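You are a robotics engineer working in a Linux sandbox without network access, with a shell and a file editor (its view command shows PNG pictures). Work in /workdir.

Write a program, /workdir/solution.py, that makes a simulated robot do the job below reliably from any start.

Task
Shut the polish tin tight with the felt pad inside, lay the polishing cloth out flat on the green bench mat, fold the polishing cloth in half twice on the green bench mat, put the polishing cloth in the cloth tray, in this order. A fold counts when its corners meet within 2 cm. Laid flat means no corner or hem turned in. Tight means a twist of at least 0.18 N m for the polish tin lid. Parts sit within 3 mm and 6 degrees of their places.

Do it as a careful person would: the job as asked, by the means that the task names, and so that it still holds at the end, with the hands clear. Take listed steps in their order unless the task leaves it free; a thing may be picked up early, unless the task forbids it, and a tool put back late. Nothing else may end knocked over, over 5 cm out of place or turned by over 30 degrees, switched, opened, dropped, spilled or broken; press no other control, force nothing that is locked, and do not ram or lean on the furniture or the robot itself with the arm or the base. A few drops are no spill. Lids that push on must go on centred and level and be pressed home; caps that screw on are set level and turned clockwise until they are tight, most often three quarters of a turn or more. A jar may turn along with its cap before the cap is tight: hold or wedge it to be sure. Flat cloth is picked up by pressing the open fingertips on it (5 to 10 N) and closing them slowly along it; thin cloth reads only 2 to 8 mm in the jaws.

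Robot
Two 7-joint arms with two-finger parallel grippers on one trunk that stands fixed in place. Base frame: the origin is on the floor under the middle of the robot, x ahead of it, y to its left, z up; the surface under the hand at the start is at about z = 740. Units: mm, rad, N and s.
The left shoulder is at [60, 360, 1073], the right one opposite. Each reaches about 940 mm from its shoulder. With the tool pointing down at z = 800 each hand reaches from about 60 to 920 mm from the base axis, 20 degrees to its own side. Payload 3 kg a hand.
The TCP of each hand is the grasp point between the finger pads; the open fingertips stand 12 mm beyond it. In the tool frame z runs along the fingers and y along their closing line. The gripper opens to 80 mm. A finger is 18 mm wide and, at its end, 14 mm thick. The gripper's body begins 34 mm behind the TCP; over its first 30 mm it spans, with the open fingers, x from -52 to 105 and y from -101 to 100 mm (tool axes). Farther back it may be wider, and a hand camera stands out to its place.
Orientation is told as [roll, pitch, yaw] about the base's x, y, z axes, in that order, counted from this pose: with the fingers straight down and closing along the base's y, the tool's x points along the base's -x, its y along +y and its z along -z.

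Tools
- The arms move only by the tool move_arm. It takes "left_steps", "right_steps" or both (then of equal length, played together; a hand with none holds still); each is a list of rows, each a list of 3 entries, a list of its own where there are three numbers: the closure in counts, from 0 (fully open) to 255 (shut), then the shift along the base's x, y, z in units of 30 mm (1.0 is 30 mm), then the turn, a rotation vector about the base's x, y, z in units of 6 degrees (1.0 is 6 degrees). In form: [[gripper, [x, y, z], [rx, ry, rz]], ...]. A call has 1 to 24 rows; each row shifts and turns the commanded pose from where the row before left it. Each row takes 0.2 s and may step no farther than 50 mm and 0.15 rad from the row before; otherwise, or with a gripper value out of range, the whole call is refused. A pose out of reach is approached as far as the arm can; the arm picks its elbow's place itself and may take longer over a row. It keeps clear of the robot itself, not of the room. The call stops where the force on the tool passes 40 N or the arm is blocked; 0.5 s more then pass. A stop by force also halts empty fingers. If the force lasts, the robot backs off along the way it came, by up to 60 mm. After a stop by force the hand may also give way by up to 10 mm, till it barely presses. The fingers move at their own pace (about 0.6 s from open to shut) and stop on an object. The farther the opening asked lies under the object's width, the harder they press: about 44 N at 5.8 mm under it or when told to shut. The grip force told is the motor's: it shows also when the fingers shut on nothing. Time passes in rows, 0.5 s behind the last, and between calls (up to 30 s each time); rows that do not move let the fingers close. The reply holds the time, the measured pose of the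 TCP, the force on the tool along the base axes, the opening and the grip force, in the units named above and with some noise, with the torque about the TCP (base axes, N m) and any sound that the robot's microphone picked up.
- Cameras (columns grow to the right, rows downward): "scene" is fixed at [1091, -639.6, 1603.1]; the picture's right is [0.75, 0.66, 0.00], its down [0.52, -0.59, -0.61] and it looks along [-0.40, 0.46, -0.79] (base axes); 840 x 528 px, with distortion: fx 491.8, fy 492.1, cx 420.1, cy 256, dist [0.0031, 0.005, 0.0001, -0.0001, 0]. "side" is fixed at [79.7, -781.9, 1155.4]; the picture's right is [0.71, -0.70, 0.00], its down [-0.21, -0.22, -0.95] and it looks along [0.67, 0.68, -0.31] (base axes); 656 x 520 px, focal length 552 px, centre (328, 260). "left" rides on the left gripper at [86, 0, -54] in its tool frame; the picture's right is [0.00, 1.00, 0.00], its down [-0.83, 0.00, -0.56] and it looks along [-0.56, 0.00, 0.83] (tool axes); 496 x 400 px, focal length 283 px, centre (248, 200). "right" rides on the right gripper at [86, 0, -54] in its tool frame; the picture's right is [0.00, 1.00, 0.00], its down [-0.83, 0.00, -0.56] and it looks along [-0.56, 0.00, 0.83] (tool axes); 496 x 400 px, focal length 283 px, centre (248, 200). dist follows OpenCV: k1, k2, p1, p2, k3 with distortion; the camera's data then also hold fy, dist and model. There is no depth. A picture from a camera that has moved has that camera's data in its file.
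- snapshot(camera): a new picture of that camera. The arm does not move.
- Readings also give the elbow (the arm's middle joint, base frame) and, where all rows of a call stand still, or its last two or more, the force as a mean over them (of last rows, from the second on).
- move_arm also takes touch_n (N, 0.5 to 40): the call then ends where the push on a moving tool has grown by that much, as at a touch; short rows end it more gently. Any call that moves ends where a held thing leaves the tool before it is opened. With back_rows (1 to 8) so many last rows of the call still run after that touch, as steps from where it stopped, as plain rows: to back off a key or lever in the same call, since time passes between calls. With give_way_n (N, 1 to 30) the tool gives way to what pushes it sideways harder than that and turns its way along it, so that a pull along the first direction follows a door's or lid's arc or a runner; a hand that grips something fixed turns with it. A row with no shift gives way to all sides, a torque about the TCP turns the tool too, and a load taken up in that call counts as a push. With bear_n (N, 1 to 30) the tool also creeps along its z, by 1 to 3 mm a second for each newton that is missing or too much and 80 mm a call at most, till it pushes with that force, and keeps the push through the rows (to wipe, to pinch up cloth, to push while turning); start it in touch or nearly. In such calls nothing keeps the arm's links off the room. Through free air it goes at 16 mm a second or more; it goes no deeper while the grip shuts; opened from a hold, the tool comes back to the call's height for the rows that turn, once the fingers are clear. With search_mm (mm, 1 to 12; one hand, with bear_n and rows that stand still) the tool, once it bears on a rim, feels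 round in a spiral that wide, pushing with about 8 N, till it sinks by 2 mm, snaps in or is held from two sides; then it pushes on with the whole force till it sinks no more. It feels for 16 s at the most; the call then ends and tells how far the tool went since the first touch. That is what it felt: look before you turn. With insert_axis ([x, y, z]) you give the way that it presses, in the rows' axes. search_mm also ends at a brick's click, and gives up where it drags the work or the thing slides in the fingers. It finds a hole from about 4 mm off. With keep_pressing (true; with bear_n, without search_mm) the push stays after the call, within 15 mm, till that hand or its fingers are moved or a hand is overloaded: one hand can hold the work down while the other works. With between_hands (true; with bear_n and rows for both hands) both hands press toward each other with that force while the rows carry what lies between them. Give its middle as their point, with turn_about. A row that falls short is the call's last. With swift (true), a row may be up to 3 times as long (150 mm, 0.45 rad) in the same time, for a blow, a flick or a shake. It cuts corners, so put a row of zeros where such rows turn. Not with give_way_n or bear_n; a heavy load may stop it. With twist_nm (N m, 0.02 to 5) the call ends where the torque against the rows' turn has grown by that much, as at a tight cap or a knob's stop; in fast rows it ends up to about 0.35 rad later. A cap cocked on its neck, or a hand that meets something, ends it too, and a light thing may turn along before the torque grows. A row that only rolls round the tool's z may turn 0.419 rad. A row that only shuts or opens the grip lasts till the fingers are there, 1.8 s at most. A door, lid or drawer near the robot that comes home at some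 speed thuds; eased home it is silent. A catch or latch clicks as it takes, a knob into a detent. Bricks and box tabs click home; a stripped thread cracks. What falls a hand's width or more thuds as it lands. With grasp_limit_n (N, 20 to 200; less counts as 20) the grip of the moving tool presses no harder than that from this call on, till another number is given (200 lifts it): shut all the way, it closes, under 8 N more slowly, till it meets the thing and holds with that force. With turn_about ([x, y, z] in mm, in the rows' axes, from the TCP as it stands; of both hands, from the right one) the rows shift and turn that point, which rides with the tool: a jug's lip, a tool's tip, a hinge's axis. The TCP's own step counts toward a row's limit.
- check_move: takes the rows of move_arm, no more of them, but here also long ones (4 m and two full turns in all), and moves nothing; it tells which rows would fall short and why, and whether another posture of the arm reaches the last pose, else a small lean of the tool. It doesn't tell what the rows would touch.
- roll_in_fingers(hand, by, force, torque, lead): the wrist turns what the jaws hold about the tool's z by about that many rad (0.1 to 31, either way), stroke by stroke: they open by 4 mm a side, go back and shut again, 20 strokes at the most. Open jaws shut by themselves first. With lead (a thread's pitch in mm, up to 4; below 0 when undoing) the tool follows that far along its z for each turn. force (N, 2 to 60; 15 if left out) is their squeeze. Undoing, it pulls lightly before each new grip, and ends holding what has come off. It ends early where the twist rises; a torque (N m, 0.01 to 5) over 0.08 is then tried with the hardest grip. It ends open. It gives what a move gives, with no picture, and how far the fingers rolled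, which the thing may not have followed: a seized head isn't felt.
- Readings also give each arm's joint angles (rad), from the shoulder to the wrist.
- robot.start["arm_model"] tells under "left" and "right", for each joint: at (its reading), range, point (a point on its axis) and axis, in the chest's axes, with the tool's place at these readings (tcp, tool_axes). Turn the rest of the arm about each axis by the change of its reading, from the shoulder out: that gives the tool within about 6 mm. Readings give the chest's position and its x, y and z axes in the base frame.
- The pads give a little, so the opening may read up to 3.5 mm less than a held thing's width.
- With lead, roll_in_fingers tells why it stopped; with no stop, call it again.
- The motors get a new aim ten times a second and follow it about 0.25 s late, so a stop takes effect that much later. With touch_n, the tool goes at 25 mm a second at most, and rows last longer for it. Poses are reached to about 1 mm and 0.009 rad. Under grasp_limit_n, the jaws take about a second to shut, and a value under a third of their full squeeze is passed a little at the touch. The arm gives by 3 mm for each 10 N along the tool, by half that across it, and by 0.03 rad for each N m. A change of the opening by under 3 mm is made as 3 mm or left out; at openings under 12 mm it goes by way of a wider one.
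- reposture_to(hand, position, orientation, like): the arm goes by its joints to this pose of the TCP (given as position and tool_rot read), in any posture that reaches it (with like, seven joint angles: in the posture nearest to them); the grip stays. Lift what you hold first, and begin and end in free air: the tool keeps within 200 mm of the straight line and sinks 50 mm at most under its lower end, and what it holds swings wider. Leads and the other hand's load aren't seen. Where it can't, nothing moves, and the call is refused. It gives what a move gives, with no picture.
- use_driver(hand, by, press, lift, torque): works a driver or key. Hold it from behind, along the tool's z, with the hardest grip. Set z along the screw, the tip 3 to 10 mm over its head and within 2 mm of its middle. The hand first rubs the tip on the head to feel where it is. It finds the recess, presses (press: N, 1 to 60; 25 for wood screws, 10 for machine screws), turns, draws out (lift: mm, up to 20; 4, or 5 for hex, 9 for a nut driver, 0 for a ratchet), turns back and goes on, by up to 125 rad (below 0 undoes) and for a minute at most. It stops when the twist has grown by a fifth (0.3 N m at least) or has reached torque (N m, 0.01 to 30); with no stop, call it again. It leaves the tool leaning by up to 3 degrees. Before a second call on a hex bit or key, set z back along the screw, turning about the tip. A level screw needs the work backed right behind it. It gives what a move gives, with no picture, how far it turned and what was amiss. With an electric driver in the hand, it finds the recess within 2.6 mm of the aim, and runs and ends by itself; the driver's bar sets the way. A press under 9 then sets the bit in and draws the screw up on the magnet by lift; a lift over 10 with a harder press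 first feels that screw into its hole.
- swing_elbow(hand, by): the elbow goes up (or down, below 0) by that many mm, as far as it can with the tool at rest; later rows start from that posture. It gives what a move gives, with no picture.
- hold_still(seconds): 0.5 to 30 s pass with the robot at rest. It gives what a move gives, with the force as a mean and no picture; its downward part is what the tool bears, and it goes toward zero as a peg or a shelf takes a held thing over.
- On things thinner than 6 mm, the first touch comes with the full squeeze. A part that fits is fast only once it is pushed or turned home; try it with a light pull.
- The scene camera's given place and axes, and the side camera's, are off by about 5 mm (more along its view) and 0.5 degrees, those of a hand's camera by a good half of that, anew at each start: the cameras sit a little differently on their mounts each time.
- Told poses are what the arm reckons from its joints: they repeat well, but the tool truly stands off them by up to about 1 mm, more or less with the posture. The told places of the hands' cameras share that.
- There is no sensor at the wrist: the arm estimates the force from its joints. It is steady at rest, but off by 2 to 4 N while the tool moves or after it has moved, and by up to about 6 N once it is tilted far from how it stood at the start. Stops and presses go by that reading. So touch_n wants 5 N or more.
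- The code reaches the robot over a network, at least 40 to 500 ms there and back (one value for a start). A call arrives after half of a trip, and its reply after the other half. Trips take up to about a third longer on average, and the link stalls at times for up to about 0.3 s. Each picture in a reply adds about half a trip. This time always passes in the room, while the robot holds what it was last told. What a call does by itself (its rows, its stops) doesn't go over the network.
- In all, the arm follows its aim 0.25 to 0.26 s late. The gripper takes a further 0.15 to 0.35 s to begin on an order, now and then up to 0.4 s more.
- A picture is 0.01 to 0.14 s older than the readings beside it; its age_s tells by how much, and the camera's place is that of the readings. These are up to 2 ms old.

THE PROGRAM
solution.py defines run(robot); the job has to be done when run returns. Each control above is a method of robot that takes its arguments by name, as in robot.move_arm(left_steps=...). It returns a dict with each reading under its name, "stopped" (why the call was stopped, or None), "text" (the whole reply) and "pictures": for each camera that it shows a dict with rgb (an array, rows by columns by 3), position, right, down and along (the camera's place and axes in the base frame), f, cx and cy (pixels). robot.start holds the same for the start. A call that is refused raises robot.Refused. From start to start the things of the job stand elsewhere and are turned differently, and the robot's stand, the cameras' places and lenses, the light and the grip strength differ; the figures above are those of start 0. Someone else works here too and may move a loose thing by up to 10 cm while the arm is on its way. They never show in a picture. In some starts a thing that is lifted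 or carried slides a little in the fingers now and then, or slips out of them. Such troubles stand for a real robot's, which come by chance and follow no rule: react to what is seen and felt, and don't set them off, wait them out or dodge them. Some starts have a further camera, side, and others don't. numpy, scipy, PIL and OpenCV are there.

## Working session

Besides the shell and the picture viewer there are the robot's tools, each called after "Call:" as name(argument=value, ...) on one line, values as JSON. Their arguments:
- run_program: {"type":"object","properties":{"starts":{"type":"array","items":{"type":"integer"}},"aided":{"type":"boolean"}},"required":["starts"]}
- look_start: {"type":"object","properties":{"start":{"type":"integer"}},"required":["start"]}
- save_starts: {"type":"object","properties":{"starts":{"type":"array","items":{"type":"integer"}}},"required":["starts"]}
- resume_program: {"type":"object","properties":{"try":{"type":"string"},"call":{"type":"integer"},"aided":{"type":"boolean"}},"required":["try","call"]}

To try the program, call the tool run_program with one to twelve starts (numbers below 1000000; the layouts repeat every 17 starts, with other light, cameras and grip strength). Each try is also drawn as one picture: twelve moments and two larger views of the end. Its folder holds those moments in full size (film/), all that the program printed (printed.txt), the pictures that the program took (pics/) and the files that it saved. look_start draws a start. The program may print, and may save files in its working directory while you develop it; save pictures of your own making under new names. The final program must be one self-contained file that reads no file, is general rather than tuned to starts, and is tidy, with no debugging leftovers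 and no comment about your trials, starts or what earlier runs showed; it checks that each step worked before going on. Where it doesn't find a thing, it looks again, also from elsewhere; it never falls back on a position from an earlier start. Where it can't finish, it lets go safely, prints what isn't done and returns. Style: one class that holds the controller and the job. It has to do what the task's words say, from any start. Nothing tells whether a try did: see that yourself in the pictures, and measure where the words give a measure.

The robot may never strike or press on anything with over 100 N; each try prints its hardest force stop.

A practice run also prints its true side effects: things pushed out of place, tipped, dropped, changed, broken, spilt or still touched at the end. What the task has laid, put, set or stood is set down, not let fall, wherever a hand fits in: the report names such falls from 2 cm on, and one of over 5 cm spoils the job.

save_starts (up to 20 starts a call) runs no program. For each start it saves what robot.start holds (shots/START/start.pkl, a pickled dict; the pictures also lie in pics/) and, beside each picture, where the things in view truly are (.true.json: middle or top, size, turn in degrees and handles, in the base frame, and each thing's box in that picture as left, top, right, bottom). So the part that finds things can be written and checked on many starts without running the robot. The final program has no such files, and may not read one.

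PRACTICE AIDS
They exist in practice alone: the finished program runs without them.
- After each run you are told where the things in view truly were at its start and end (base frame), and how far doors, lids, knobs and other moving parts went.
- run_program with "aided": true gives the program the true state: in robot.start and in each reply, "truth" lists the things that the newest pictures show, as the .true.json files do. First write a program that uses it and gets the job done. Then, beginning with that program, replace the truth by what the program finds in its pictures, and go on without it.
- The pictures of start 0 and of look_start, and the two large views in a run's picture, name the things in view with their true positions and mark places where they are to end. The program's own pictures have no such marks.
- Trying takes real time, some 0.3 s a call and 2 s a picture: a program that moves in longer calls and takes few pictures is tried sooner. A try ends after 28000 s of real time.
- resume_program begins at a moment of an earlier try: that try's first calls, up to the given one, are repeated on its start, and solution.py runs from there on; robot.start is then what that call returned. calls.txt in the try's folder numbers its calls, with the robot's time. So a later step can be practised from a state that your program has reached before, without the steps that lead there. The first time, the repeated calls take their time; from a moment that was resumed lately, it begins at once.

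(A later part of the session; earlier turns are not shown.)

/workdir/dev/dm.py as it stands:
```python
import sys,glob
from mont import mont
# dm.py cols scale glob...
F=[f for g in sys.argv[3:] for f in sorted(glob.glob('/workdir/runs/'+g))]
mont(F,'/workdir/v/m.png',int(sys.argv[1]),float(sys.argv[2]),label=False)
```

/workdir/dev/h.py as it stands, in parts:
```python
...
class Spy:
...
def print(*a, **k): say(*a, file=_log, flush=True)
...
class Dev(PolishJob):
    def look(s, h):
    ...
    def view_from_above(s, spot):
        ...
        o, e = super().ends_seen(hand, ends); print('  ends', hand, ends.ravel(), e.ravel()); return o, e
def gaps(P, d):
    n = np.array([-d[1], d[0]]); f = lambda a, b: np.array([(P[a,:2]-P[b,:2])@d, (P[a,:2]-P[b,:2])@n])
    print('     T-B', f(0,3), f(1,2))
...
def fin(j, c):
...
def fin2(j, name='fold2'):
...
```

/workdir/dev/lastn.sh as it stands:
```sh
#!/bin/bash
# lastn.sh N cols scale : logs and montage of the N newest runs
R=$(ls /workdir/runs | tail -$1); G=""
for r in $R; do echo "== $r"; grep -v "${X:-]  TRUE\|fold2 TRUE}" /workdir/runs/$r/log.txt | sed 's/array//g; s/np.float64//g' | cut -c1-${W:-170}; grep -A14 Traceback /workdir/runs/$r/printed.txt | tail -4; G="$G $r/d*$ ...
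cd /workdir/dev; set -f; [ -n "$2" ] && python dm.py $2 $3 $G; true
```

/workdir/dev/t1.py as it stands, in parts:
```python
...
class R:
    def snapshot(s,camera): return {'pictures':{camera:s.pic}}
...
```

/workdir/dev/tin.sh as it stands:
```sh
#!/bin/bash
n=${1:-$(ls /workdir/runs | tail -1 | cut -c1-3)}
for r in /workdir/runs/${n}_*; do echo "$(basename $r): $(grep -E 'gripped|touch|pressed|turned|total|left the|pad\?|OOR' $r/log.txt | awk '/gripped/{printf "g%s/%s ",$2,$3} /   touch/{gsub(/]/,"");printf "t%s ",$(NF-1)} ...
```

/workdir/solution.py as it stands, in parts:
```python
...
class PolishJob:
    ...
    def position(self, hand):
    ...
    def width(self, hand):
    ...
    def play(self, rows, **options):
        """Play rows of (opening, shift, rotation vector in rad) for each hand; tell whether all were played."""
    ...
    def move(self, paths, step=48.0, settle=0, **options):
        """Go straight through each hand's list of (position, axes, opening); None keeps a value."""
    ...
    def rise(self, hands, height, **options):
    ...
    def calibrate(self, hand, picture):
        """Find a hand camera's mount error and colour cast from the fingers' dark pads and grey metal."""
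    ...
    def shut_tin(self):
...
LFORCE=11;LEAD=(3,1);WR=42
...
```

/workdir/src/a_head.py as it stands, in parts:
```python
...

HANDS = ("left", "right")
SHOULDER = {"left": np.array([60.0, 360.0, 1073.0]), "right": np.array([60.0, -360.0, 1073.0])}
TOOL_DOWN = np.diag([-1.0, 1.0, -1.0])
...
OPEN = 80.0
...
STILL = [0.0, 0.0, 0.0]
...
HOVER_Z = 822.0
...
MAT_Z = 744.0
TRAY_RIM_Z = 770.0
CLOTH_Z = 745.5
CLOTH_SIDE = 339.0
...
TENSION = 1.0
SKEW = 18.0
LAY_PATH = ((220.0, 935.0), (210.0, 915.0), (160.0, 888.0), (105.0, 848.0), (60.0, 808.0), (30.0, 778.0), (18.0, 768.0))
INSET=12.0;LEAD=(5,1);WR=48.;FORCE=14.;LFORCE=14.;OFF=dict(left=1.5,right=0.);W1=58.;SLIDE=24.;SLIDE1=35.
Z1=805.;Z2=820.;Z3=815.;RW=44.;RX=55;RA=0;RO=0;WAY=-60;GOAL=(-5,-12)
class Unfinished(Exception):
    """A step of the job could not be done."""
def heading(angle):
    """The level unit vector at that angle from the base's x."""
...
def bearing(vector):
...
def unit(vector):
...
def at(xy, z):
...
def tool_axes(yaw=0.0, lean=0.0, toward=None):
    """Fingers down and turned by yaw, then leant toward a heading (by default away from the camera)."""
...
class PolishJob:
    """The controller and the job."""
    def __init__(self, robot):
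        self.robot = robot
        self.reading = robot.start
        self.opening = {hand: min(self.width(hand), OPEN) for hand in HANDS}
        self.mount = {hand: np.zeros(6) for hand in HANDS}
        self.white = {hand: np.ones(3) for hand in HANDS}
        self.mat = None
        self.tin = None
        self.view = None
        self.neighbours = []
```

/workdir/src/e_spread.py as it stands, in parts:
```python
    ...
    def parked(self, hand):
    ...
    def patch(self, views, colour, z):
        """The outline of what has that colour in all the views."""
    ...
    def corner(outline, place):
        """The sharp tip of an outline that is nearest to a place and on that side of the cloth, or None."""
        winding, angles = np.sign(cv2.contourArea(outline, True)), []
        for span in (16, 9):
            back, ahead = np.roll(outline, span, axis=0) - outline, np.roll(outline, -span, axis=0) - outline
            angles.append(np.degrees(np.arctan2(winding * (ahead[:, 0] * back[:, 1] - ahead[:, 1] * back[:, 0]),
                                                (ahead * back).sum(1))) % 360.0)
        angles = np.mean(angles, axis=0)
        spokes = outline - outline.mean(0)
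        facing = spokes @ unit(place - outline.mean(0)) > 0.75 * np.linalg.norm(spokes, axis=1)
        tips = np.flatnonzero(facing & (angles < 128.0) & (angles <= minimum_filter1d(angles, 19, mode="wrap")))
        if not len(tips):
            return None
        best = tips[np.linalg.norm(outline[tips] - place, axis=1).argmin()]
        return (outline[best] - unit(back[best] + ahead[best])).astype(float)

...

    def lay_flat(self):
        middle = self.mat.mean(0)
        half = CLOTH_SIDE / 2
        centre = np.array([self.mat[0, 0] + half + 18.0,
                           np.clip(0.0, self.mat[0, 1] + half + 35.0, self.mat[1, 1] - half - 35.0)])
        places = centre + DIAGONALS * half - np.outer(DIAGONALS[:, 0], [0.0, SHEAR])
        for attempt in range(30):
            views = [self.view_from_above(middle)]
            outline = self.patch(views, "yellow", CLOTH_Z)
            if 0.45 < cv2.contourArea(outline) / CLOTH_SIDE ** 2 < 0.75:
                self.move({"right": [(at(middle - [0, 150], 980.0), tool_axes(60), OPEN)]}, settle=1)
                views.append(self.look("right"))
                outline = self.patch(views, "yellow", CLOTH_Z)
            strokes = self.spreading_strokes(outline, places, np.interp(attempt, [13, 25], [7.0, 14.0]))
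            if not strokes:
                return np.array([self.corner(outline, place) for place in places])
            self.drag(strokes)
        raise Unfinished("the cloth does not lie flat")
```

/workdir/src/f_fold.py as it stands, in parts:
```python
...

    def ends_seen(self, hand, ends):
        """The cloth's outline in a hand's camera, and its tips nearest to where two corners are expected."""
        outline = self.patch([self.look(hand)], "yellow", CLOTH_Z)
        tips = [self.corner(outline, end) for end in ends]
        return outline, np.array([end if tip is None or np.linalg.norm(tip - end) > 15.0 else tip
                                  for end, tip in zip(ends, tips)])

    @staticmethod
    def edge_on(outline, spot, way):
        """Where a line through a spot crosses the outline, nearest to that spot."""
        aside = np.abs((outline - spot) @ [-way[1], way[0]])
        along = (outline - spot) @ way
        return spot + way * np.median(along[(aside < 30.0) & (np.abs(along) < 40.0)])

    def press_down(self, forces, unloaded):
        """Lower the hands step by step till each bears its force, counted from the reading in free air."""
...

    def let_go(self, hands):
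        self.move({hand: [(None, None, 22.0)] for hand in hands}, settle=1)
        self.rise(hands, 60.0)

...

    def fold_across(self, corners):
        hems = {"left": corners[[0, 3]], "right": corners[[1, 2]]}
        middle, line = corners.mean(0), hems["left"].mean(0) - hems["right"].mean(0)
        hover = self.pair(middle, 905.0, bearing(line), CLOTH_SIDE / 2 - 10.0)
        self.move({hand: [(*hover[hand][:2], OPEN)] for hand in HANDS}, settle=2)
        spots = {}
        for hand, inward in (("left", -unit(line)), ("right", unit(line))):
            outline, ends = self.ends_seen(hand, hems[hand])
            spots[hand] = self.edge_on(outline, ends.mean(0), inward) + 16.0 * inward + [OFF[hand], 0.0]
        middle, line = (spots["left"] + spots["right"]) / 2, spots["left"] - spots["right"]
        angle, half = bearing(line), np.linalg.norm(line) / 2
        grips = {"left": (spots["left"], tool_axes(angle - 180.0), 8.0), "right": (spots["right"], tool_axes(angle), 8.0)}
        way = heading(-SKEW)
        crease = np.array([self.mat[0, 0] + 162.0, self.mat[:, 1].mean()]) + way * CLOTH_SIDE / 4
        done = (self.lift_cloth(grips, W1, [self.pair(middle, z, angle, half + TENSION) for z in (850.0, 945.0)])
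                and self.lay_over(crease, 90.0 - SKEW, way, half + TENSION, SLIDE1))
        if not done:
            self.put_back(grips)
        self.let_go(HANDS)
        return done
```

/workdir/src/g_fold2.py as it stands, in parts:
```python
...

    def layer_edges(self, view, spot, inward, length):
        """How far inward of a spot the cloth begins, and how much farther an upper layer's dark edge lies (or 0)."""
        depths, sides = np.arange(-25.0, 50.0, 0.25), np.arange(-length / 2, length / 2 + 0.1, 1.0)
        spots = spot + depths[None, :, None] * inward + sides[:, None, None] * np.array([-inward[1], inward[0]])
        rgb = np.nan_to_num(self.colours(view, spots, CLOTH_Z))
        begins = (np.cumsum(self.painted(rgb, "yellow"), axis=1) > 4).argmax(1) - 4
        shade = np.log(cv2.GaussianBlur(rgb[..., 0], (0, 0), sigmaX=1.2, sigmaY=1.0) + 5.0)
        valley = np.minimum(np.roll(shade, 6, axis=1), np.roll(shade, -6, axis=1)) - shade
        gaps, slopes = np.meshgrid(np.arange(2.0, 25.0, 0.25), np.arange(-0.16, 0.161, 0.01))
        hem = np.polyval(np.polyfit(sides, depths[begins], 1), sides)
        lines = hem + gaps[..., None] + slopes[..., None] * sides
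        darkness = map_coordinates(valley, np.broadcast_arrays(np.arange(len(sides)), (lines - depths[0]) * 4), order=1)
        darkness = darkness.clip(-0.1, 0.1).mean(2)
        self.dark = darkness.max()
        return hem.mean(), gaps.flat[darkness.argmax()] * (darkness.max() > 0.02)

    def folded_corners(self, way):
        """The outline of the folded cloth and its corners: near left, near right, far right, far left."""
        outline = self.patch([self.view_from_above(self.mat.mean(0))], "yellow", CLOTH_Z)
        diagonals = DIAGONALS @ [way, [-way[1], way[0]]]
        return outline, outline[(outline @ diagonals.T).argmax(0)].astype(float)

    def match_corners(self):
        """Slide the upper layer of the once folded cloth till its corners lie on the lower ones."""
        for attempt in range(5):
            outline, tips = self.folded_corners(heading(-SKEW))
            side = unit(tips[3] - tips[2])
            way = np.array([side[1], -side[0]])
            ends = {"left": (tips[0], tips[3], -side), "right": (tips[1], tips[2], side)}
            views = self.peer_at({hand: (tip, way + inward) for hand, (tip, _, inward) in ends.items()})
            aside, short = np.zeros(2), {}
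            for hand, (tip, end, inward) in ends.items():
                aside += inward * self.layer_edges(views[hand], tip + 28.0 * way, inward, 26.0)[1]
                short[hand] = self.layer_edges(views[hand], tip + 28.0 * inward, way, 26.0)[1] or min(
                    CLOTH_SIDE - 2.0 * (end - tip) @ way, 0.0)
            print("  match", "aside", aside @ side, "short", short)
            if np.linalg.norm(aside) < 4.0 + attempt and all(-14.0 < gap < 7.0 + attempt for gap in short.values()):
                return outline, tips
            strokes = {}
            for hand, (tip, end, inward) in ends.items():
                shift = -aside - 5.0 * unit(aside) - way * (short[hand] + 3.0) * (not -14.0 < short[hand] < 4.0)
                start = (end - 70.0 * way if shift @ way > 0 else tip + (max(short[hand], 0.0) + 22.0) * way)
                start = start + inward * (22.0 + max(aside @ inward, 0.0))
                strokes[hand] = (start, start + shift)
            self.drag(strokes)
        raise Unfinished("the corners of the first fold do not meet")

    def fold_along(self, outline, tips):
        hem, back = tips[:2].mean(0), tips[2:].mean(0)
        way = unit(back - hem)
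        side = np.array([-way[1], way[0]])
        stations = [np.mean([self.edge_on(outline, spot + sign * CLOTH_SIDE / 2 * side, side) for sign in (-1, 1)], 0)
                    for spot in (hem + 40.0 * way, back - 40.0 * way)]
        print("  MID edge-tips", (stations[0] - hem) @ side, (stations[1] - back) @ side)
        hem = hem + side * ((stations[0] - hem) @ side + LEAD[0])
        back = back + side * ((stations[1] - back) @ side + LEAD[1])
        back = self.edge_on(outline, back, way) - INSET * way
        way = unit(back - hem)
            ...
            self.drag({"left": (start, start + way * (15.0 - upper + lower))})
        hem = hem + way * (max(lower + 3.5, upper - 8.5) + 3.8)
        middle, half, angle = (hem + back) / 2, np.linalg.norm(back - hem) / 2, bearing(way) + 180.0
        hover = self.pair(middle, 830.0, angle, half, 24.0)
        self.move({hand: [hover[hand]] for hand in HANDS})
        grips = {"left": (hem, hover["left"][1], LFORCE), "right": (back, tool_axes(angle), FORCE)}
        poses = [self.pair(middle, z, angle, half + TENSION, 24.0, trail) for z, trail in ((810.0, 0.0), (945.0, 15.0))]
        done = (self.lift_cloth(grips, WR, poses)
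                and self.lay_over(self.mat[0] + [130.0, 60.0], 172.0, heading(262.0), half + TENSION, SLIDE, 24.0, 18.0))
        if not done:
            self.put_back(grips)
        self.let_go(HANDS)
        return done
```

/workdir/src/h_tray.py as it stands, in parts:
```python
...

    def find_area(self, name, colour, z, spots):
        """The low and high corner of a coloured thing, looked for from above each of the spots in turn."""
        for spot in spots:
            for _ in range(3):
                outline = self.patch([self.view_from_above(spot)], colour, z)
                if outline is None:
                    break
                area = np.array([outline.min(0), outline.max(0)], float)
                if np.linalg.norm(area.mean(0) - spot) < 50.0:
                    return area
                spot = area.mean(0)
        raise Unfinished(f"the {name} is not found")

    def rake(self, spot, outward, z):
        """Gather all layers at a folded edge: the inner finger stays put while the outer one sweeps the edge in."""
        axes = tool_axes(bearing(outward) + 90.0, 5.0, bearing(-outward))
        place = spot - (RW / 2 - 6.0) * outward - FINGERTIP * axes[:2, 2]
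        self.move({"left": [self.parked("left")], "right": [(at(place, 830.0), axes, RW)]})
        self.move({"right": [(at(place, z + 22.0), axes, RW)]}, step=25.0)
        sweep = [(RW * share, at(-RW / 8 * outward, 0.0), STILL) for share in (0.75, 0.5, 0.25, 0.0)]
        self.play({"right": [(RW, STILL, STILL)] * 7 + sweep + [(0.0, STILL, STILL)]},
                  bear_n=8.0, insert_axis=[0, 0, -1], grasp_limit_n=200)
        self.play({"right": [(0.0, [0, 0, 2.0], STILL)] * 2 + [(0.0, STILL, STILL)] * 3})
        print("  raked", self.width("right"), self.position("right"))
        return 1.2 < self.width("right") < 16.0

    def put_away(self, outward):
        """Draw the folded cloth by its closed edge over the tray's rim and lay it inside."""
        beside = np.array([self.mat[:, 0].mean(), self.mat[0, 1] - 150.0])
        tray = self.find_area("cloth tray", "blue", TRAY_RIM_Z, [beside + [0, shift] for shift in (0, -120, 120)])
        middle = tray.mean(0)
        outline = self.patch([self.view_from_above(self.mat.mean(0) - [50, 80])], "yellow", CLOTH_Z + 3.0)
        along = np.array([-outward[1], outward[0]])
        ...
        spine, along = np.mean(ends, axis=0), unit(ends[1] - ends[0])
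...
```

```bash
cd /workdir; python - <<'P'
p='src/a_head.py'; s=open(p).read()
s=s.replace("LEAD=(5,1);WR=48.;FORCE=14.;LFORCE=14.","LEAD=(0.5,0.5);WR=49.;FORCE=14.;LFORCE=10.")
s=s.replace('''        self.neighbours = []
''','''        self.neighbours = []
        self.steps_done = 0
''')
s=s.replace('''HANDS = ("left", "right")
''','''STEPS = ("shut the polish tin over the felt pad", "lay the cloth out flat", "fold the cloth twice",
         "put the cloth in the tray")
HANDS = ("left", "right")
''')
s=s.replace("SKEW = 18.0\n","SKEW = 18.0\nSPINE_HEADING = 262.0\n")
open(p,'w').write(s)

p='src/e_spread.py'; s=open(p).read()
s=s.replace('''    @staticmethod
    def stroke(''','''    def find(self, name, colour, z, spot, off_centre):
        """The outline of a coloured thing, looked for from above a spot and then from either side of it."""
        for spot in spot + np.array([[0, 0], [0, 180], [0, -180]]):
            for _ in range(3):
                self.view = self.view_from_above(spot)
                outline = self.patch([self.view], colour, z)
                if outline is None:
                    break
                middle = (outline.min(0) + outline.max(0)) / 2
                if np.linalg.norm(middle - spot) < off_centre:
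                    return outline
                spot = middle
        raise Unfinished(f"the {name} is not found")

    def find_cloth(self, spot):
        return self.find("cloth", "yellow", CLOTH_Z, spot, 140.0)

    @staticmethod
    def stroke(''',1)
s=s.replace('''    @staticmethod
    def hem_dent(''','''    def corners_near(self, outline, places):
        """The outline's tips at the places where corners are expected; a place itself where it shows none."""
        tips = [self.corner(outline, place) for place in places]
        return np.array([place if tip is None or np.linalg.norm(tip - place) > 15.0 else tip
                         for place, tip in zip(places, tips)])

    @staticmethod
    def hem_dent(''',1)
s=s.replace('''            views = [self.view_from_above(middle)]
            outline = self.patch(views, "yellow", CLOTH_Z)
''','''            outline = self.find_cloth(middle)
''').replace('''                views.append(self.look("right"))
                outline = self.patch(views, "yellow", CLOTH_Z)
''','''                shared = self.patch([self.view, self.look("right")], "yellow", CLOTH_Z)
                outline = outline if shared is None else shared
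''').replace("return np.array([self.corner(outline, place) for place in places])","return self.corners_near(outline, places)")
s=s.replace('''    def lay_flat(self):
''','''    def lay_flat(self):
        """Drag the cloth's corners and hems out till it lies flat and square on the mat; give its corners."""
''')
open(p,'w').write(s)

p='src/f_fold.py'; s=open(p).read()
a=s.index('    def ends_seen'); b=s.index('    @staticmethod\n    def edge_on')
s=s[:a]+s[b:]
s=s.replace('''        return spot + way * np.median(along[(aside < 30.0) & (np.abs(along) < 40.0)])
''','''        near = along[(aside < 30.0) & (np.abs(along) < 40.0)]
        return spot + way * np.median(near) if len(near) else spot
''')
s=s.replace('''            outline, ends = self.ends_seen(hand, hems[hand])
            spots[hand] = self.edge_on(outline, ends.mean(0), inward) + 16.0 * inward + [OFF[hand], 0.0]
''','''            outline = self.patch([self.look(hand)], "yellow", CLOTH_Z)
            if outline is None:
                return False
            middle = self.corners_near(outline, hems[hand]).mean(0)
            spots[hand] = self.edge_on(outline, middle, inward) + 16.0 * inward + [OFF[hand], 0.0]
''').replace('''    def fold_across(self, corners):
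''','''    def fold_across(self, corners):
        """Lift the flat cloth by the middle of its side hems and lay it down doubled."""
''')
open(p,'w').write(s)

p='src/g_fold2.py'; s=open(p).read()
s=s.replace("def layer_edges(self, view, spot, inward, length):","def layer_edges(self, view, spot, inward, length, widest=25.0):")
s=s.replace("np.arange(-25.0, 50.0, 0.25)","np.arange(-25.0, widest + 25.0, 0.25)").replace("np.arange(2.0, 25.0, 0.25)","np.arange(2.0, widest, 0.25)")
s=s.replace('''self.patch([self.view_from_above(self.mat.mean(0))], "yellow", CLOTH_Z)''','''self.find_cloth(self.mat.mean(0))''')
s=s.replace('''            side = unit(tips[3] - tips[2])
''','''            if not self.is_rectangle(outline, CLOTH_SIDE, CLOTH_SIDE / 2):
                break
            side = unit(tips[3] - tips[2])
''')
s=s.replace('''                short[hand] = self.layer_edges(views[hand], tip + 28.0 * inward, way, 26.0)[1] or min(
                    CLOTH_SIDE - 2.0 * (end - tip) @ way, 0.0)
''','''                excess = max(2.0 * (end - tip) @ way - CLOTH_SIDE, 0.0)
                widest = max(25.0, excess + 15.0)
                short[hand] = self.layer_edges(views[hand], tip + 28.0 * inward, way, 26.0, widest)[1] or -excess
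''')
s=s.replace('''        raise Unfinished("the corners of the first fold do not meet")
''','''        return None
''').replace('''        """Slide the upper layer of the once folded cloth till its corners lie on the lower ones."""''','''        """Slide the upper layer of the once folded cloth till the corners meet; give its outline and tips, or None."""''')
s=s.replace('''    def match_corners(''','''    @staticmethod
    def is_rectangle(outline, length, width):
        sides = sorted(cv2.minAreaRect(outline)[1])
        print("  rect", np.array(sides), round(cv2.contourArea(outline) / (length * width), 2))
        return (-20.0 < sides[1] - length < 45.0 and -20.0 < sides[0] - width < 45.0
                and 0.88 < cv2.contourArea(outline) / (length * width) < 1.25)

    def match_corners(''',1)
s=s.replace('''    def fold_along(self, outline, tips):
''','''    def fold_along(self, outline, tips):
        """Lift the doubled cloth by the middle of its hems and of its crease and lay it down in four layers."""
''').replace("172.0, heading(262.0)","SPINE_HEADING - 90.0, heading(SPINE_HEADING)")
open(p,'w').write(s.rstrip()+"\n")

p='src/h_tray.py'; s=open(p).read()
a=s.index('    def find_area'); b=s.index('    def rake')
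s=s[:a]+s[b:]
a=s.index('    def put_away')
s=s[:a]+'''    def spine_of(self, outline):
        """The middle of the twice folded cloth's closed edge, and the way out of the cloth there."""
        outward, along = heading(SPINE_HEADING), heading(SPINE_HEADING + 90.0)
        centre = sum(way * np.percentile(outline @ way, [10, 90]).mean() for way in (outward, along))
        ends = [self.edge_on(outline, centre + CLOTH_SIDE / 4 * outward + aside * along, outward) for aside in (-40, 40)]
        return np.mean(ends, axis=0), heading(bearing(ends[1] - ends[0]) - 90.0)

    def draw_into_tray(self, outline, tray):
        """Draw the folded cloth by its closed edge over the tray's rim and let it go inside."""
        spine, outward = self.spine_of(outline)
        print("  tray", tray.ravel(), "spine", spine, bearing(outward))
        if self.rake(spine + RX * heading(bearing(outward) + 90.0), outward):
            start, way = self.position("right"), heading(WAY)
            goal = tray.mean(0) + GOAL + [RX, RW - 6.0 - CLOTH_SIDE / 4]
            path = [(start + at(5.0 * outward, 30.0), tool_axes(bearing(outward) + 90.0), None),
                    (at(start[:2] + 40.0 * outward, Z1), None, None)] * bool(start[1] > tray[1, 1])
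            path += [(at(goal - back * way, z), tool_axes(), None)
                     for back, z in ((150.0, Z2), (90.0, Z3), (35.0, 795.0), (0.0, 768.0))
                     if back == 0.0 or (goal - back * way)[1] < start[1]]
            if self.move({"right": path}, step=15.0):
                self.play({"right": [(opening, [0.0, -3.75, 0.0], STILL) for opening in (7.5, 15.0, 22.5, 30.0)]
                           + [(30.0, STILL, STILL)] * 2})
        self.let_go(["right"], 30.0)

    def put_away(self):
        """Bring the folded cloth into the tray; False if it came out of its folds on the mat."""
        spot = self.mat[0] + [CLOTH_SIDE / 2, CLOTH_SIDE / 2]
        beside = np.array([self.mat[:, 0].mean(), self.mat[0, 1] - 150.0])
        for _ in range(5):
            rim = self.find("cloth tray", "blue", TRAY_RIM_Z, beside, 50.0)
            tray = np.array([rim.min(0), rim.max(0)], float)
            outline = self.find("cloth", "yellow", CLOTH_Z + 3.0, spot, 80.0)
            folded = self.is_rectangle(outline, CLOTH_SIDE / 2, CLOTH_SIDE / 2)
            if np.all((outline > tray[0]) & (outline < tray[1])):
                if folded:
                    return True
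                raise Unfinished("the cloth has come out of its folds in the tray")
            if not folded and outline[:, 1].min() > tray[1, 1]:
                return False
            self.draw_into_tray(outline, tray)
            spot = self.position("right")[:2] + [-RX, CLOTH_SIDE / 4]
        raise Unfinished("the cloth does not lie inside the tray")
'''
s=s.replace("def rake(self, spot, outward, z):","def rake(self, spot, outward):").replace("at(place, z + 22.0)","at(place, MAT_Z + 22.0)")
open(p,'w').write(s)
p='src/f_fold.py'; s=open(p).read()
s=s.replace('''    def let_go(self, hands):
        self.move({hand: [(None, None, 22.0)] for hand in hands}, settle=1)''','''    def let_go(self, hands, opening=22.0):
        self.move({hand: [(None, None, opening)] for hand in hands}, settle=1)''')
open(p,'w').write(s)

open('src/i_job.py','w').write('''
    # --------------------------------------------------------------- the job

    def prepare(self):
        """Calibrate the hand cameras and find the mat."""
        for hand in HANDS:
            picture = self.robot.start["pictures"][hand]
            for _ in range(3):
                if self.calibrate(hand, picture):
                    break
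                self.rise([hand], -40.0, settle=2)
                picture = self.robot.snapshot(camera=hand)["pictures"][hand]
        outline = self.find("bench mat", "green", MAT_Z, np.array([750.0, 0.0]), 25.0)
        self.mat = np.array([outline.min(0), outline.max(0)], float)

    def fold_and_put_away(self):
        """Do the cloth's steps; whenever a fold goes wrong, lay the cloth flat and begin again."""
        for _ in range(4):
            self.steps_done = 1
            corners = self.lay_flat()
            self.steps_done = 2
            doubled = self.fold_across(corners) and self.match_corners()
            if doubled and self.fold_along(*doubled):
                self.steps_done = 3
                if self.put_away():
                    self.steps_done = 4
                    return
        self.steps_done = 2
        raise Unfinished("the folds do not come out even")

    def withdraw(self):
        """Set down whatever is still held, and park both hands."""
        for hand in HANDS:
            if self.opening[hand] == 0.0 and self.width(hand) > 1.2:
                self.move({hand: [(at(self.position(hand), 758.0), None, None)]}, step=5.0, touch_n=8.0)
                self.move({hand: [(None, None, min(self.width(hand) + 20.0, OPEN))]}, settle=3)
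            if self.position(hand)[2] < HOVER_Z:
                self.rise([hand], 70.0)
        self.move({hand: [self.parked(hand)] for hand in HANDS})

    def run(self):
        try:
            self.prepare()
            self.shut_tin()
            self.fold_and_put_away()
        except (Unfinished, self.robot.Refused) as problem:
            print(f"Stopped: {problem}. Not done: {'; '.join(STEPS[self.steps_done:])}.")
        self.withdraw()
''')
h=open('dev/h.py').read()
a=h.index('    def ends_seen'); b=h.index('def gaps(')
h=h[:a]+h[b:]
open('dev/h.py','w').write(h)
P
cat > dev/e74.py <<'P'
class D(Dev):
    def pinch(s,grips,*a):
        P=np.array(s.robot.truth['polishing cloth']['own_corners']); ok=PolishJob.pinch(s,grips,*a)
        s.look('left'); Q=np.array(s.robot.truth['polishing cloth']['own_corners']); print('PULL',np.linalg.norm((P-Q)[:,:2],axis=1)); return ok
    def fold_along(s,*a):
        ok=super().fold_along(*a); fin2(s); return ok
    def draw_into_tray(s,o,t):
        super().draw_into_tray(o,t); fin(s,t.mean(0))
def run(robot):
    D(Spy(robot)).run()
P
dev/var.sh e74.py 0 'X=0'; python -m pyflakes solution.py 2>&1 | head; cat > dev/full.sh <<'P'
#!/bin/bash
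n=${1:-$(ls /workdir/runs | tail -1 | cut -c1-3)}
for r in /workdir/runs/${n}_*; do L=$r/log.txt; echo "$(basename $r | cut -c10-) n$(grep -c 'spread TRUE' $L) m$(grep -c ' match ' $L)$(grep T-B $L | head -1 | cut -c9- | tr -s " ")>$(grep T-B $L | tail -1 | cut -c9- | tr -s ' ') e$(grep ' edges' $L | tail -1 | tr -d '[]' | awk '{printf "%.0f,%.0f",$3,$5}') st$(sed -n '/MID/,$p' $L | grep -c 'stop=') w$(grep "pinched" $L | sed 's/[^0-9. ]//g' | tr "\n" "/" | tr -s ' ') $(grep PULL $L | tail -1 | cut -c5- | tr -s ' ') $(grep FOLD2 $L | cut -c12- | sed 's/,z[-0-9]*//g' | tr '\n' '|') $(grep 'raked' $L | awk '{printf "r%s ",$2}') $(grep -c 'left the tool' $L)slip $(grep Stopped $L)"; grep -A24 Traceback $r/printed.txt | tail -3; done
P
chmod +x dev/full.sh
```

```text
python3.13: No module named pyflakes
```

Call:
run_program(starts=[55,56,57,58,59,60,61,62,63,64,65,66], aided=true)

```text
start 55: the program ran to its end; ended at 436 s after 218 calls; force stops 0; side effects: none; picture: runs/119_start55/film.png
truly, at the start (base frame, mm): polish tin middle [658.0, 248.0, 760.0], turned -102.0 degrees; felt pad middle [732.0, 351.0, 746.0], turned -63.0 degrees; polish tin lid middle [756.0, 230.0, 746.0], turned -118.0 degrees; polishing cloth middle [765.0, -29.0, 759.0], its own corners [[660.0, 30.0, 745.0], [696.0, -147.0, 745.0], [853.0, -97.0, 745.0], [822.0, 87.0, 745.0]], 33% lying open; green bench mat top [765.0, -50.0, 744.0], turned -90.0 degrees; cloth tray top [765.0, -415.0, 744.0], turned -90.0 degrees
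truly, at the end (base frame, mm): polish tin middle [691.0, 333.0, 760.0], turned -123.0 degrees; felt pad middle [693.0, 334.0, 773.0], turned -85.0 degrees; polish tin lid middle [691.0, 333.0, 776.0], turned -148.0 degrees; polishing cloth middle [764.0, -408.0, 748.0], its own corners [[689.0, -320.0, 750.0], [680.0, -329.0, 745.0], [688.0, -320.0, 746.0], [699.0, -321.0, 748.0]], 27% lying open; green bench mat top [765.0, -50.0, 744.0], turned -90.0 degrees; cloth tray top [765.0, -415.0, 744.0], turned -90.0 degrees; cloth tray middle [765.0, -415.0, 755.0], turned -90.0 degrees

start 56: the program ran to its end; ended at 452 s after 251 calls; force stops 0; side effects: none; picture: runs/119_start56/film.png
truly, at the start (base frame, mm): polish tin middle [634.0, 258.0, 760.0], turned -80.0 degrees; felt pad middle [857.0, 350.0, 746.0], turned -60.0 degrees; polish tin lid middle [848.0, 232.0, 746.0], turned -92.0 degrees; polishing cloth middle [765.0, -29.0, 759.0], its own corners [[660.0, 30.0, 745.0], [696.0, -147.0, 745.0], [853.0, -96.0, 745.0], [822.0, 88.0, 745.0]], 33% lying open; green bench mat top [765.0, -50.0, 744.0], turned -90.0 degrees; cloth tray top [765.0, -415.0, 744.0], turned -90.0 degrees; cloth tray middle [765.0, -415.0, 755.0], turned -90.0 degrees
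truly, at the end (base frame, mm): polish tin middle [644.0, 253.0, 760.0], turned -107.0 degrees; felt pad middle [646.0, 252.0, 773.0], turned -87.0 degrees; polish tin lid middle [644.0, 253.0, 776.0], turned -128.0 degrees; polishing cloth middle [770.0, -417.0, 748.0], its own corners [[688.0, -334.0, 750.0], [695.0, -334.0, 746.0], [703.0, -330.0, 747.0], [702.0, -323.0, 748.0]], 28% lying open; green bench mat top [765.0, -50.0, 744.0], turned -90.0 degrees; cloth tray top [765.0, -415.0, 744.0], turned -90.0 degrees; cloth tray middle [765.0, -415.0, 755.0], turned -90.0 degrees

start 57: the program ran to its end; ended at 404 s after 194 calls; force stops 0; side effects: none; picture: runs/119_start57/film.png
truly, at the start (base frame, mm): polish tin middle [665.0, 236.0, 760.0], turned -109.0 degrees; felt pad middle [769.0, 316.0, 746.0], turned -82.0 degrees; polish tin lid middle [804.0, 225.0, 746.0], turned -89.0 degrees; polishing cloth middle [765.0, -29.0, 759.0], its own corners [[660.0, 30.0, 745.0], [696.0, -147.0, 745.0], [853.0, -96.0, 745.0], [822.0, 88.0, 745.0]], 33% lying open; green bench mat top [765.0, -50.0, 744.0], turned -90.0 degrees; cloth tray top [765.0, -415.0, 744.0], turned -90.0 degrees
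truly, at the end (base frame, mm): polish tin middle [680.0, 231.0, 760.0], turned -163.0 degrees; felt pad middle [680.0, 230.0, 773.0], turned -135.0 degrees; polish tin lid middle [680.0, 231.0, 776.0], turned -150.0 degrees; polishing cloth middle [768.0, -427.0, 749.0], its own corners [[678.0, -340.0, 745.0], [682.0, -354.0, 745.0], [706.0, -348.0, 746.0], [692.0, -340.0, 745.0]], 25% lying open; green bench mat top [765.0, -50.0, 744.0], turned -90.0 degrees; cloth tray top [765.0, -415.0, 744.0], turned -90.0 degrees; cloth tray middle [765.0, -415.0, 755.0], turned -90.0 degrees

start 58: the program ran to its end; ended at 429 s after 222 calls; force stops 0; side effects: none; picture: runs/119_start58/film.png
truly, at the start (base frame, mm): polish tin middle [677.0, 253.0, 760.0], turned -60.0 degrees; felt pad middle [742.0, 377.0, 746.0], turned -62.0 degrees; polish tin lid middle [825.0, 229.0, 746.0], turned -93.0 degrees; polishing cloth middle [765.0, -29.0, 759.0], its own corners [[660.0, 30.0, 745.0], [696.0, -147.0, 745.0], [853.0, -97.0, 745.0], [822.0, 87.0, 745.0]], 33% lying open; green bench mat top [765.0, -50.0, 744.0], turned -90.0 degrees; cloth tray top [765.0, -415.0, 744.0], turned -90.0 degrees
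truly, at the end (base frame, mm): polish tin middle [693.0, 253.0, 760.0], turned -79.0 degrees; felt pad middle [695.0, 253.0, 773.0], turned -86.0 degrees; polish tin lid middle [693.0, 253.0, 776.0], turned -119.0 degrees; polishing cloth middle [764.0, -415.0, 749.0], its own corners [[674.0, -331.0, 750.0], [677.0, -345.0, 746.0], [689.0, -337.0, 747.0], [688.0, -329.0, 748.0]], 26% lying open; green bench mat top [765.0, -50.0, 744.0], turned -90.0 degrees; cloth tray top [765.0, -415.0, 744.0], turned -90.0 degrees; cloth tray middle [765.0, -415.0, 755.0], turned -90.0 degrees

start 59: the program ran to its end; ended at 355 s after 202 calls; force stops 0; side effects: none; picture: runs/119_start59/film.png
truly, at the start (base frame, mm): polish tin middle [643.0, 227.0, 760.0], turned -96.0 degrees; felt pad middle [763.0, 354.0, 746.0], turned -60.0 degrees; polish tin lid middle [762.0, 238.0, 746.0], turned -73.0 degrees; polishing cloth middle [765.0, -29.0, 759.0], its own corners [[660.0, 30.0, 745.0], [696.0, -147.0, 745.0], [853.0, -96.0, 745.0], [822.0, 88.0, 745.0]], 33% lying open; green bench mat top [765.0, -50.0, 744.0], turned -90.0 degrees; cloth tray top [765.0, -415.0, 744.0], turned -90.0 degrees; cloth tray middle [765.0, -415.0, 755.0], turned -90.0 degrees
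truly, at the end (base frame, mm): polish tin middle [662.0, 221.0, 760.0], turned -110.0 degrees; felt pad middle [664.0, 220.0, 773.0], turned -74.0 degrees; polish tin lid middle [662.0, 221.0, 776.0], turned -94.0 degrees; polishing cloth middle [773.0, -417.0, 749.0], its own corners [[703.0, -324.0, 750.0], [696.0, -331.0, 746.0], [707.0, -331.0, 747.0], [710.0, -325.0, 748.0]], 26% lying open; green bench mat top [765.0, -50.0, 744.0], turned -90.0 degrees; cloth tray top [765.0, -415.0, 744.0], turned -90.0 degrees; cloth tray middle [765.0, -415.0, 755.0], turned -90.0 degrees

start 60: the program ran to its end; ended at 432 s after 227 calls; force stops 1, the hardest at 40 N; side effects: none; picture: runs/119_start60/film.png
truly, at the start (base frame, mm): polish tin middle [662.0, 237.0, 760.0], turned -115.0 degrees; felt pad middle [740.0, 241.0, 746.0], turned -95.0 degrees; polish tin lid middle [840.0, 257.0, 746.0], turned -87.0 degrees; polishing cloth middle [765.0, -29.0, 759.0], its own corners [[660.0, 30.0, 745.0], [696.0, -147.0, 745.0], [853.0, -97.0, 745.0], [822.0, 87.0, 745.0]], 33% lying open; green bench mat top [765.0, -50.0, 744.0], turned -90.0 degrees; cloth tray top [765.0, -415.0, 744.0], turned -90.0 degrees; cloth tray middle [765.0, -415.0, 755.0], turned -90.0 degrees
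truly, at the end (base frame, mm): polish tin middle [677.0, 236.0, 760.0], turned -140.0 degrees; felt pad middle [677.0, 236.0, 773.0], turned -120.0 degrees; polish tin lid middle [677.0, 236.0, 776.0], turned -119.0 degrees; polishing cloth middle [766.0, -413.0, 749.0], its own corners [[682.0, -327.0, 750.0], [688.0, -333.0, 746.0], [698.0, -328.0, 747.0], [694.0, -323.0, 748.0]], 26% lying open; green bench mat top [765.0, -50.0, 744.0], turned -90.0 degrees; cloth tray top [765.0, -415.0, 744.0], turned -90.0 degrees; cloth tray middle [765.0, -415.0, 755.0], turned -90.0 degrees

start 61: the program ran to its end; ended at 459 s after 218 calls; force stops 0; side effects: none; picture: runs/119_start61/film.png
truly, at the start (base frame, mm): polish tin middle [641.0, 261.0, 760.0], turned -126.0 degrees; felt pad middle [688.0, 371.0, 746.0], turned -117.0 degrees; polish tin lid middle [797.0, 219.0, 746.0], turned -83.0 degrees; polishing cloth middle [765.0, -29.0, 759.0], its own corners [[660.0, 30.0, 745.0], [696.0, -147.0, 745.0], [853.0, -96.0, 745.0], [822.0, 88.0, 745.0]], 33% lying open; green bench mat top [765.0, -50.0, 744.0], turned -90.0 degrees; cloth tray top [765.0, -415.0, 744.0], turned -90.0 degrees; cloth tray middle [765.0, -415.0, 755.0], turned -90.0 degrees
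truly, at the end (base frame, mm): polish tin middle [659.0, 256.0, 760.0], turned 171.0 degrees; felt pad middle [661.0, 256.0, 773.0], turned 180.0 degrees; polish tin lid middle [659.0, 256.0, 776.0], turned -151.0 degrees; polishing cloth middle [765.0, -415.0, 748.0], its own corners [[678.0, -337.0, 749.0], [693.0, -327.0, 745.0], [702.0, -325.0, 747.0], [694.0, -325.0, 748.0]], 27% lying open; green bench mat top [765.0, -50.0, 744.0], turned -90.0 degrees; cloth tray top [765.0, -415.0, 744.0], turned -90.0 degrees; cloth tray middle [765.0, -415.0, 755.0], turned -90.0 degrees

start 62: the program ran to its end; ended at 398 s after 232 calls; force stops 0; side effects: none; picture: runs/119_start62/film.png
truly, at the start (base frame, mm): polish tin middle [745.0, 230.0, 760.0], turned -119.0 degrees; felt pad middle [833.0, 360.0, 746.0], turned -63.0 degrees; polish tin lid middle [849.0, 232.0, 746.0], turned -77.0 degrees; polishing cloth middle [765.0, -29.0, 759.0], its own corners [[660.0, 30.0, 745.0], [696.0, -147.0, 745.0], [853.0, -96.0, 745.0], [822.0, 88.0, 745.0]], 33% lying open; green bench mat top [765.0, -50.0, 744.0], turned -90.0 degrees; cloth tray top [765.0, -415.0, 744.0], turned -90.0 degrees; cloth tray middle [765.0, -415.0, 755.0], turned -90.0 degrees
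truly, at the end (base frame, mm): polish tin middle [759.0, 227.0, 760.0], turned -129.0 degrees; felt pad middle [761.0, 227.0, 773.0], turned -73.0 degrees; polish tin lid middle [759.0, 227.0, 776.0], turned -102.0 degrees; polishing cloth middle [760.0, -415.0, 749.0], its own corners [[677.0, -326.0, 750.0], [681.0, -334.0, 746.0], [692.0, -330.0, 747.0], [689.0, -324.0, 748.0]], 26% lying open; green bench mat top [765.0, -50.0, 744.0], turned -90.0 degrees; cloth tray top [765.0, -415.0, 744.0], turned -90.0 degrees; cloth tray middle [765.0, -415.0, 755.0], turned -90.0 degrees

start 63: the program ran to its end; ended at 362 s after 218 calls; force stops 0; side effects: none; picture: runs/119_start63/film.png
truly, at the start (base frame, mm): polish tin middle [654.0, 242.0, 760.0], turned -108.0 degrees; felt pad middle [735.0, 303.0, 746.0], turned -108.0 degrees; polish tin lid middle [850.0, 252.0, 746.0], turned -105.0 degrees; polishing cloth middle [765.0, -29.0, 759.0], its own corners [[660.0, 30.0, 745.0], [696.0, -147.0, 745.0], [853.0, -96.0, 745.0], [822.0, 88.0, 745.0]], 33% lying open; green bench mat top [765.0, -50.0, 744.0], turned -90.0 degrees; cloth tray top [765.0, -415.0, 744.0], turned -90.0 degrees; cloth tray middle [765.0, -415.0, 755.0], turned -90.0 degrees
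truly, at the end (base frame, mm): polish tin middle [672.0, 240.0, 760.0], turned -123.0 degrees; felt pad middle [672.0, 240.0, 773.0], turned -123.0 degrees; polish tin lid middle [672.0, 240.0, 776.0], turned -128.0 degrees; polishing cloth middle [774.0, -411.0, 750.0], its own corners [[704.0, -328.0, 751.0], [696.0, -323.0, 745.0], [708.0, -317.0, 747.0], [716.0, -314.0, 748.0]], 27% lying open; green bench mat top [765.0, -50.0, 744.0], turned -90.0 degrees; cloth tray top [765.0, -415.0, 744.0], turned -90.0 degrees; cloth tray middle [765.0, -415.0, 755.0], turned -90.0 degrees

start 64: the program ran to its end; ended at 392 s after 220 calls; force stops 1, the hardest at 40 N; side effects: none; picture: runs/119_start64/film.png
truly, at the start (base frame, mm): polish tin middle [729.0, 239.0, 760.0], turned -95.0 degrees; felt pad middle [846.0, 340.0, 746.0], turned -59.0 degrees; polish tin lid middle [824.0, 233.0, 746.0], turned -81.0 degrees; polishing cloth middle [765.0, -29.0, 759.0], its own corners [[660.0, 30.0, 745.0], [696.0, -147.0, 745.0], [853.0, -97.0, 745.0], [822.0, 87.0, 745.0]], 33% lying open; green bench mat top [765.0, -50.0, 744.0], turned -90.0 degrees; cloth tray top [765.0, -415.0, 744.0], turned -90.0 degrees
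truly, at the end (base frame, mm): polish tin middle [741.0, 238.0, 760.0], turned -101.0 degrees; felt pad middle [743.0, 237.0, 773.0], turned -62.0 degrees; polish tin lid middle [741.0, 238.0, 776.0], turned -93.0 degrees; polishing cloth middle [771.0, -417.0, 749.0], its own corners [[691.0, -329.0, 750.0], [692.0, -334.0, 746.0], [702.0, -329.0, 747.0], [699.0, -328.0, 748.0]], 27% lying open; green bench mat top [765.0, -50.0, 744.0], turned -90.0 degrees; cloth tray top [765.0, -415.0, 744.0], turned -90.0 degrees; cloth tray middle [765.0, -415.0, 755.0], turned -90.0 degrees

start 65: the program ran to its end; ended at 113 s after 71 calls; force stops 1, the hardest at 40 N; side effects: none; picture: runs/119_start65/film.png
truly, at the start (base frame, mm): polish tin middle [645.0, 238.0, 760.0], turned -65.0 degrees; felt pad middle [679.0, 353.0, 746.0], turned -54.0 degrees; polish tin lid middle [832.0, 255.0, 746.0], turned -79.0 degrees; polishing cloth middle [765.0, -29.0, 759.0], its own corners [[660.0, 30.0, 745.0], [696.0, -147.0, 745.0], [853.0, -96.0, 745.0], [822.0, 88.0, 745.0]], 33% lying open; green bench mat top [765.0, -50.0, 744.0], turned -90.0 degrees; cloth tray top [765.0, -415.0, 744.0], turned -90.0 degrees; cloth tray middle [765.0, -415.0, 755.0], turned -90.0 degrees
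truly, at the end (base frame, mm): polish tin middle [824.0, 256.0, 760.0], turned -63.0 degrees; felt pad middle [825.0, 256.0, 773.0], turned -53.0 degrees; polish tin lid middle [824.0, 256.0, 780.0], turned -78.0 degrees; polishing cloth middle [765.0, -29.0, 759.0], its own corners [[660.0, 30.0, 745.0], [696.0, -147.0, 745.0], [853.0, -96.0, 745.0], [822.0, 88.0, 745.0]], 33% lying open; green bench mat top [765.0, -50.0, 744.0], turned -90.0 degrees; cloth tray top [765.0, -415.0, 744.0], turned -90.0 degrees; cloth tray middle [765.0, -415.0, 755.0], turned -90.0 degrees

start 66: the program ran to its end; ended at 499 s after 267 calls; force stops 0; side effects: none; picture: runs/119_start66/film.png
truly, at the start (base frame, mm): polish tin middle [726.0, 248.0, 760.0], turned -79.0 degrees; felt pad middle [793.0, 366.0, 746.0], turned -71.0 degrees; polish tin lid middle [855.0, 244.0, 746.0], turned -110.0 degrees; polishing cloth middle [765.0, -29.0, 759.0], its own corners [[660.0, 30.0, 745.0], [696.0, -147.0, 745.0], [853.0, -97.0, 745.0], [822.0, 87.0, 745.0]], 33% lying open; green bench mat top [765.0, -50.0, 744.0], turned -90.0 degrees; cloth tray top [765.0, -415.0, 744.0], turned -90.0 degrees
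truly, at the end (base frame, mm): polish tin middle [760.0, 239.0, 760.0], turned -125.0 degrees; felt pad middle [760.0, 236.0, 773.0], turned -117.0 degrees; polish tin lid middle [760.0, 239.0, 776.0], turned -163.0 degrees; polishing cloth middle [761.0, -418.0, 749.0], its own corners [[670.0, -340.0, 750.0], [672.0, -346.0, 746.0], [681.0, -342.0, 747.0], [684.0, -336.0, 748.0]], 26% lying open; green bench mat top [765.0, -50.0, 744.0], turned -90.0 degrees; cloth tray top [765.0, -415.0, 744.0], turned -90.0 degrees; cloth tray middle [765.0, -415.0, 755.0], turned -90.0 degrees
```

```bash
cd /workdir; dev/tin.sh; dev/full.sh; X='.' P='[2y]' dev/lastn.sh 12 8 0.75 >/dev/null
```

```text
119_start55: g40.6/0 t792.3 c1.04 g56.9/0 t794.1 p788.9 r190F r120F r62T r8T r8T =388 
119_start56: g40.3/8 g40.3/0 t792.1 c1.04 g57.1/9 g57.1/0 t790.9 p790.6 p787.9 r191F r120F r71T r9T r4T =394 
119_start57: g40.3/0 t792.4 c1.04 g57.2/0 t793. p789.2 r190F r120F r108T r1T r3T =421 OOR 
119_start58: g40.8/0 SLIP t805.8 c1.21 g40.8/0 SLIP g40.8/0 t792.4 c1.05 g57.2/2 g57.2/0 t793.2 p787.9 r190F r120F r71T r1T r2T =383 
119_start59: g40.7/0 t792.5 c1.04 g57.0/0 t790.2 p787.7 r22T r16T r11T r34F r120F r120F r54T r2T r0T =378 
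119_start60: g40.5/0 t792.3 c1.04 g56.8/4 g57.0/0 t792.8 p788.7 r190F r120F r70T r1T r10T =390 
119_start61: g40.8/0 t792.7 c1.04 g57.0/0 t789.4 p789.1 r190F r72T r34F r120F r6T r4T r2T =427 
119_start62: g40.6/1 g40.6/0 t792.4 c1.04 g56.9/9 OOR g56.9/26 g56.9/1 g57.2/0 t791.3 p787.3 r211F r120F r42T r0T r2T =374 
119_start63: g40.3/0 t792.3 c1.05 g56.9/8 g57.2/0 t788.1 p788.1 r190F r120F r6T r34F r20T r5T r4T =379 
119_start64: g40.3/4 g40.7/0 t792.3 c1.05 g56.8/1 g57.1/0 t790.3 p787.6 r190F r120F r60T r0T r0T =370 
119_start65: g40.3/0 t792.1 c1.04 g57.2/2 g57.1/0 t800.1 p795. p795.1 
119_start66: g40.9/0 t792.5 c1.05 g56.8/10 OOR g56.8/26 g56.8/1 g57.1/0 t793.7 p787.8 r12T r120F r120F r19T r34F r22T r34F r40T r5T r6T =411 
55 n13 m3 [-4.4 10.2] [-6.9 8.3]> [-10.4 2.9] [-3.1 3.2] e14,16 st0 w 2.3 2.3/ 3.9 5.1/  [13.4 19.3 18.7 14.1] A(-4,5) B(-6,-8) C(3,-0) D(7,3) max 17.3|A(-0,2) B(-8,-8) C(-1,2) D(10,3) max 20.8| r6.2  0slip 
56 n13 m4 [-3.8 5.1] [-3.8 5.1]> [-8.9 -5. ] [-1.9 -3.8] e14,18 st0 w 2.9 2.9/ 3.2 7.8/  [16.1 17. 13.9 21.9] A(-4,5) B(-3,-10) C(3,-4) D(4,8) max 19.5|A(-8,-5) B(-1,-4) C(6,1) D(4,8) max 17.9| r10.7  0slip 
57 n11 m2 [-4.7 7.9] [-10.1 8.3]> [-7.6 -2.5] [-7.6 -2.5] e12,16 st0 w 2.6 2.6/ 6.2 9.9/  [21.2 13.6 9.5 21.9] A(-11,6) B(-6,-11) C(16,-2) D(1,7) max 28.2|A(-12,4) B(-6,-9) C(17,-0) D(2,6) max 29.1| r4.0  0slip 
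58 n7 m3 [-5. 5.7] [-6.3 6.4]> [-6.3 3.2] [-5.7 4.5] e14,17 st0 w 3.2 2.4/ 6.0 2.0/  [13.5 17.5 20.6 19.1] A(-7,5) B(-5,-10) C(8,-3) D(4,7) max 18.7|A(-9,3) B(-4,-10) C(7,-1) D(5,7) max 19.5| r6.8  2slip 
59 n7 m3 [-5.3 6.7] [-8.2 5.8]> [-7.6 3.9] [-7.3 2.9] e12,15 st0 w 3.0 2.7/ 3.8 7.6/  [17. 17.3 20. 17.2] A(-3,7) B(-3,-10) C(5,-4) D(1,7) max 17.2|A(-2,4) B(-7,-4) C(3,-3) D(6,4) max 15.4| r12.5  0slip 
60 n15 m2 [-3.7 8.3] [-5.3 6.7]> [-2.9 -0.9] [-4.4 -2.5] e12,16 st0 w 2.9 2.9/ 4.4 7.5/  [17.7 16.2 15. 20.6] A(-7,4) B(-3,-6) C(7,-1) D(3,3) max 16.2|A(-9,-0) B(-2,-6) C(7,1) D(3,5) max 16.3| r12.1  0slip 
61 n12 m2 [-4.1 6. ] [-5. 5.7]> [-3.5 -2.2] [-3.8 -1.2] e14,17 st0 w 2.7 2.7/ 4.8 5.8/  [16.4 16.1 14.6 18.4] A(-7,4) B(0,-7) C(9,-1) D(-2,4) max 16.8|A(-12,-10) B(1,2) C(10,5) D(2,4) max 26.9| r11.1  0slip 
62 n7 m2 [-4.4 10.2] [-9.7 7.3]> [-3.2 0. ] [-8.9 -1.8] e14,18 st0 w 2.9 2.6/ 5.7 8.8/  [17. 16.2 15. 18.4] A(-7,5) B(-4,-7) C(7,-3) D(4,5) max 16.9|A(-8,1) B(-3,-6) C(7,-0) D(4,5) max 15.8| r5.7  0slip 
63 n10 m2 [-4.4 7. ] [-7.9 4.8]> [-8.9 -1.8] [-5.4 -2.8] e12,15 st0 w 3.2 2.5/ 4.3 8.6/  [19.1 16.5 16. 21.9] A(-1,3) B(-6,-7) C(4,-1) D(3,5) max 15.8|A(-1,-8) B(-10,-4) C(1,4) D(9,8) max 22.1| r12.6  0slip 
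64 n11 m2 [-3.7 8.3] [-6.3 6.4]> [-3.8 -1.2] [-4.8 -1.5] e14,17 st1 w 2.9 2.9/ 4.7 7.0/  [16.4 15.2 15. 20. ] A(-2,6) B(-5,-8) C(4,-3) D(2,6) max 15.9|A(-5,0) B(-3,-5) C(6,2) D(3,2) max 11.4| r13.4  0slip 
65 n0 m0> e st0 w    0slip Stopped: the lid is not found. Not done: shut the polish tin over the felt pad; lay the cloth out flat; fold the cloth twice; put the cloth in the tray.
66 n10 m2 [-5. 8.9] [-5.3 6.7]> [-4.1 -0.3] [-5.7 -1.9] e14,17 st0 w 2.9 2.9/ 4.6 6.7/  [16.6 15. 13.3 18.6] A(-7,5) B(-4,-6) C(5,-3) D(6,4) max 14.4|A(-7,0) B(-4,-6) C(4,-0) D(6,6) max 15.7| r3.8  0slip 
```

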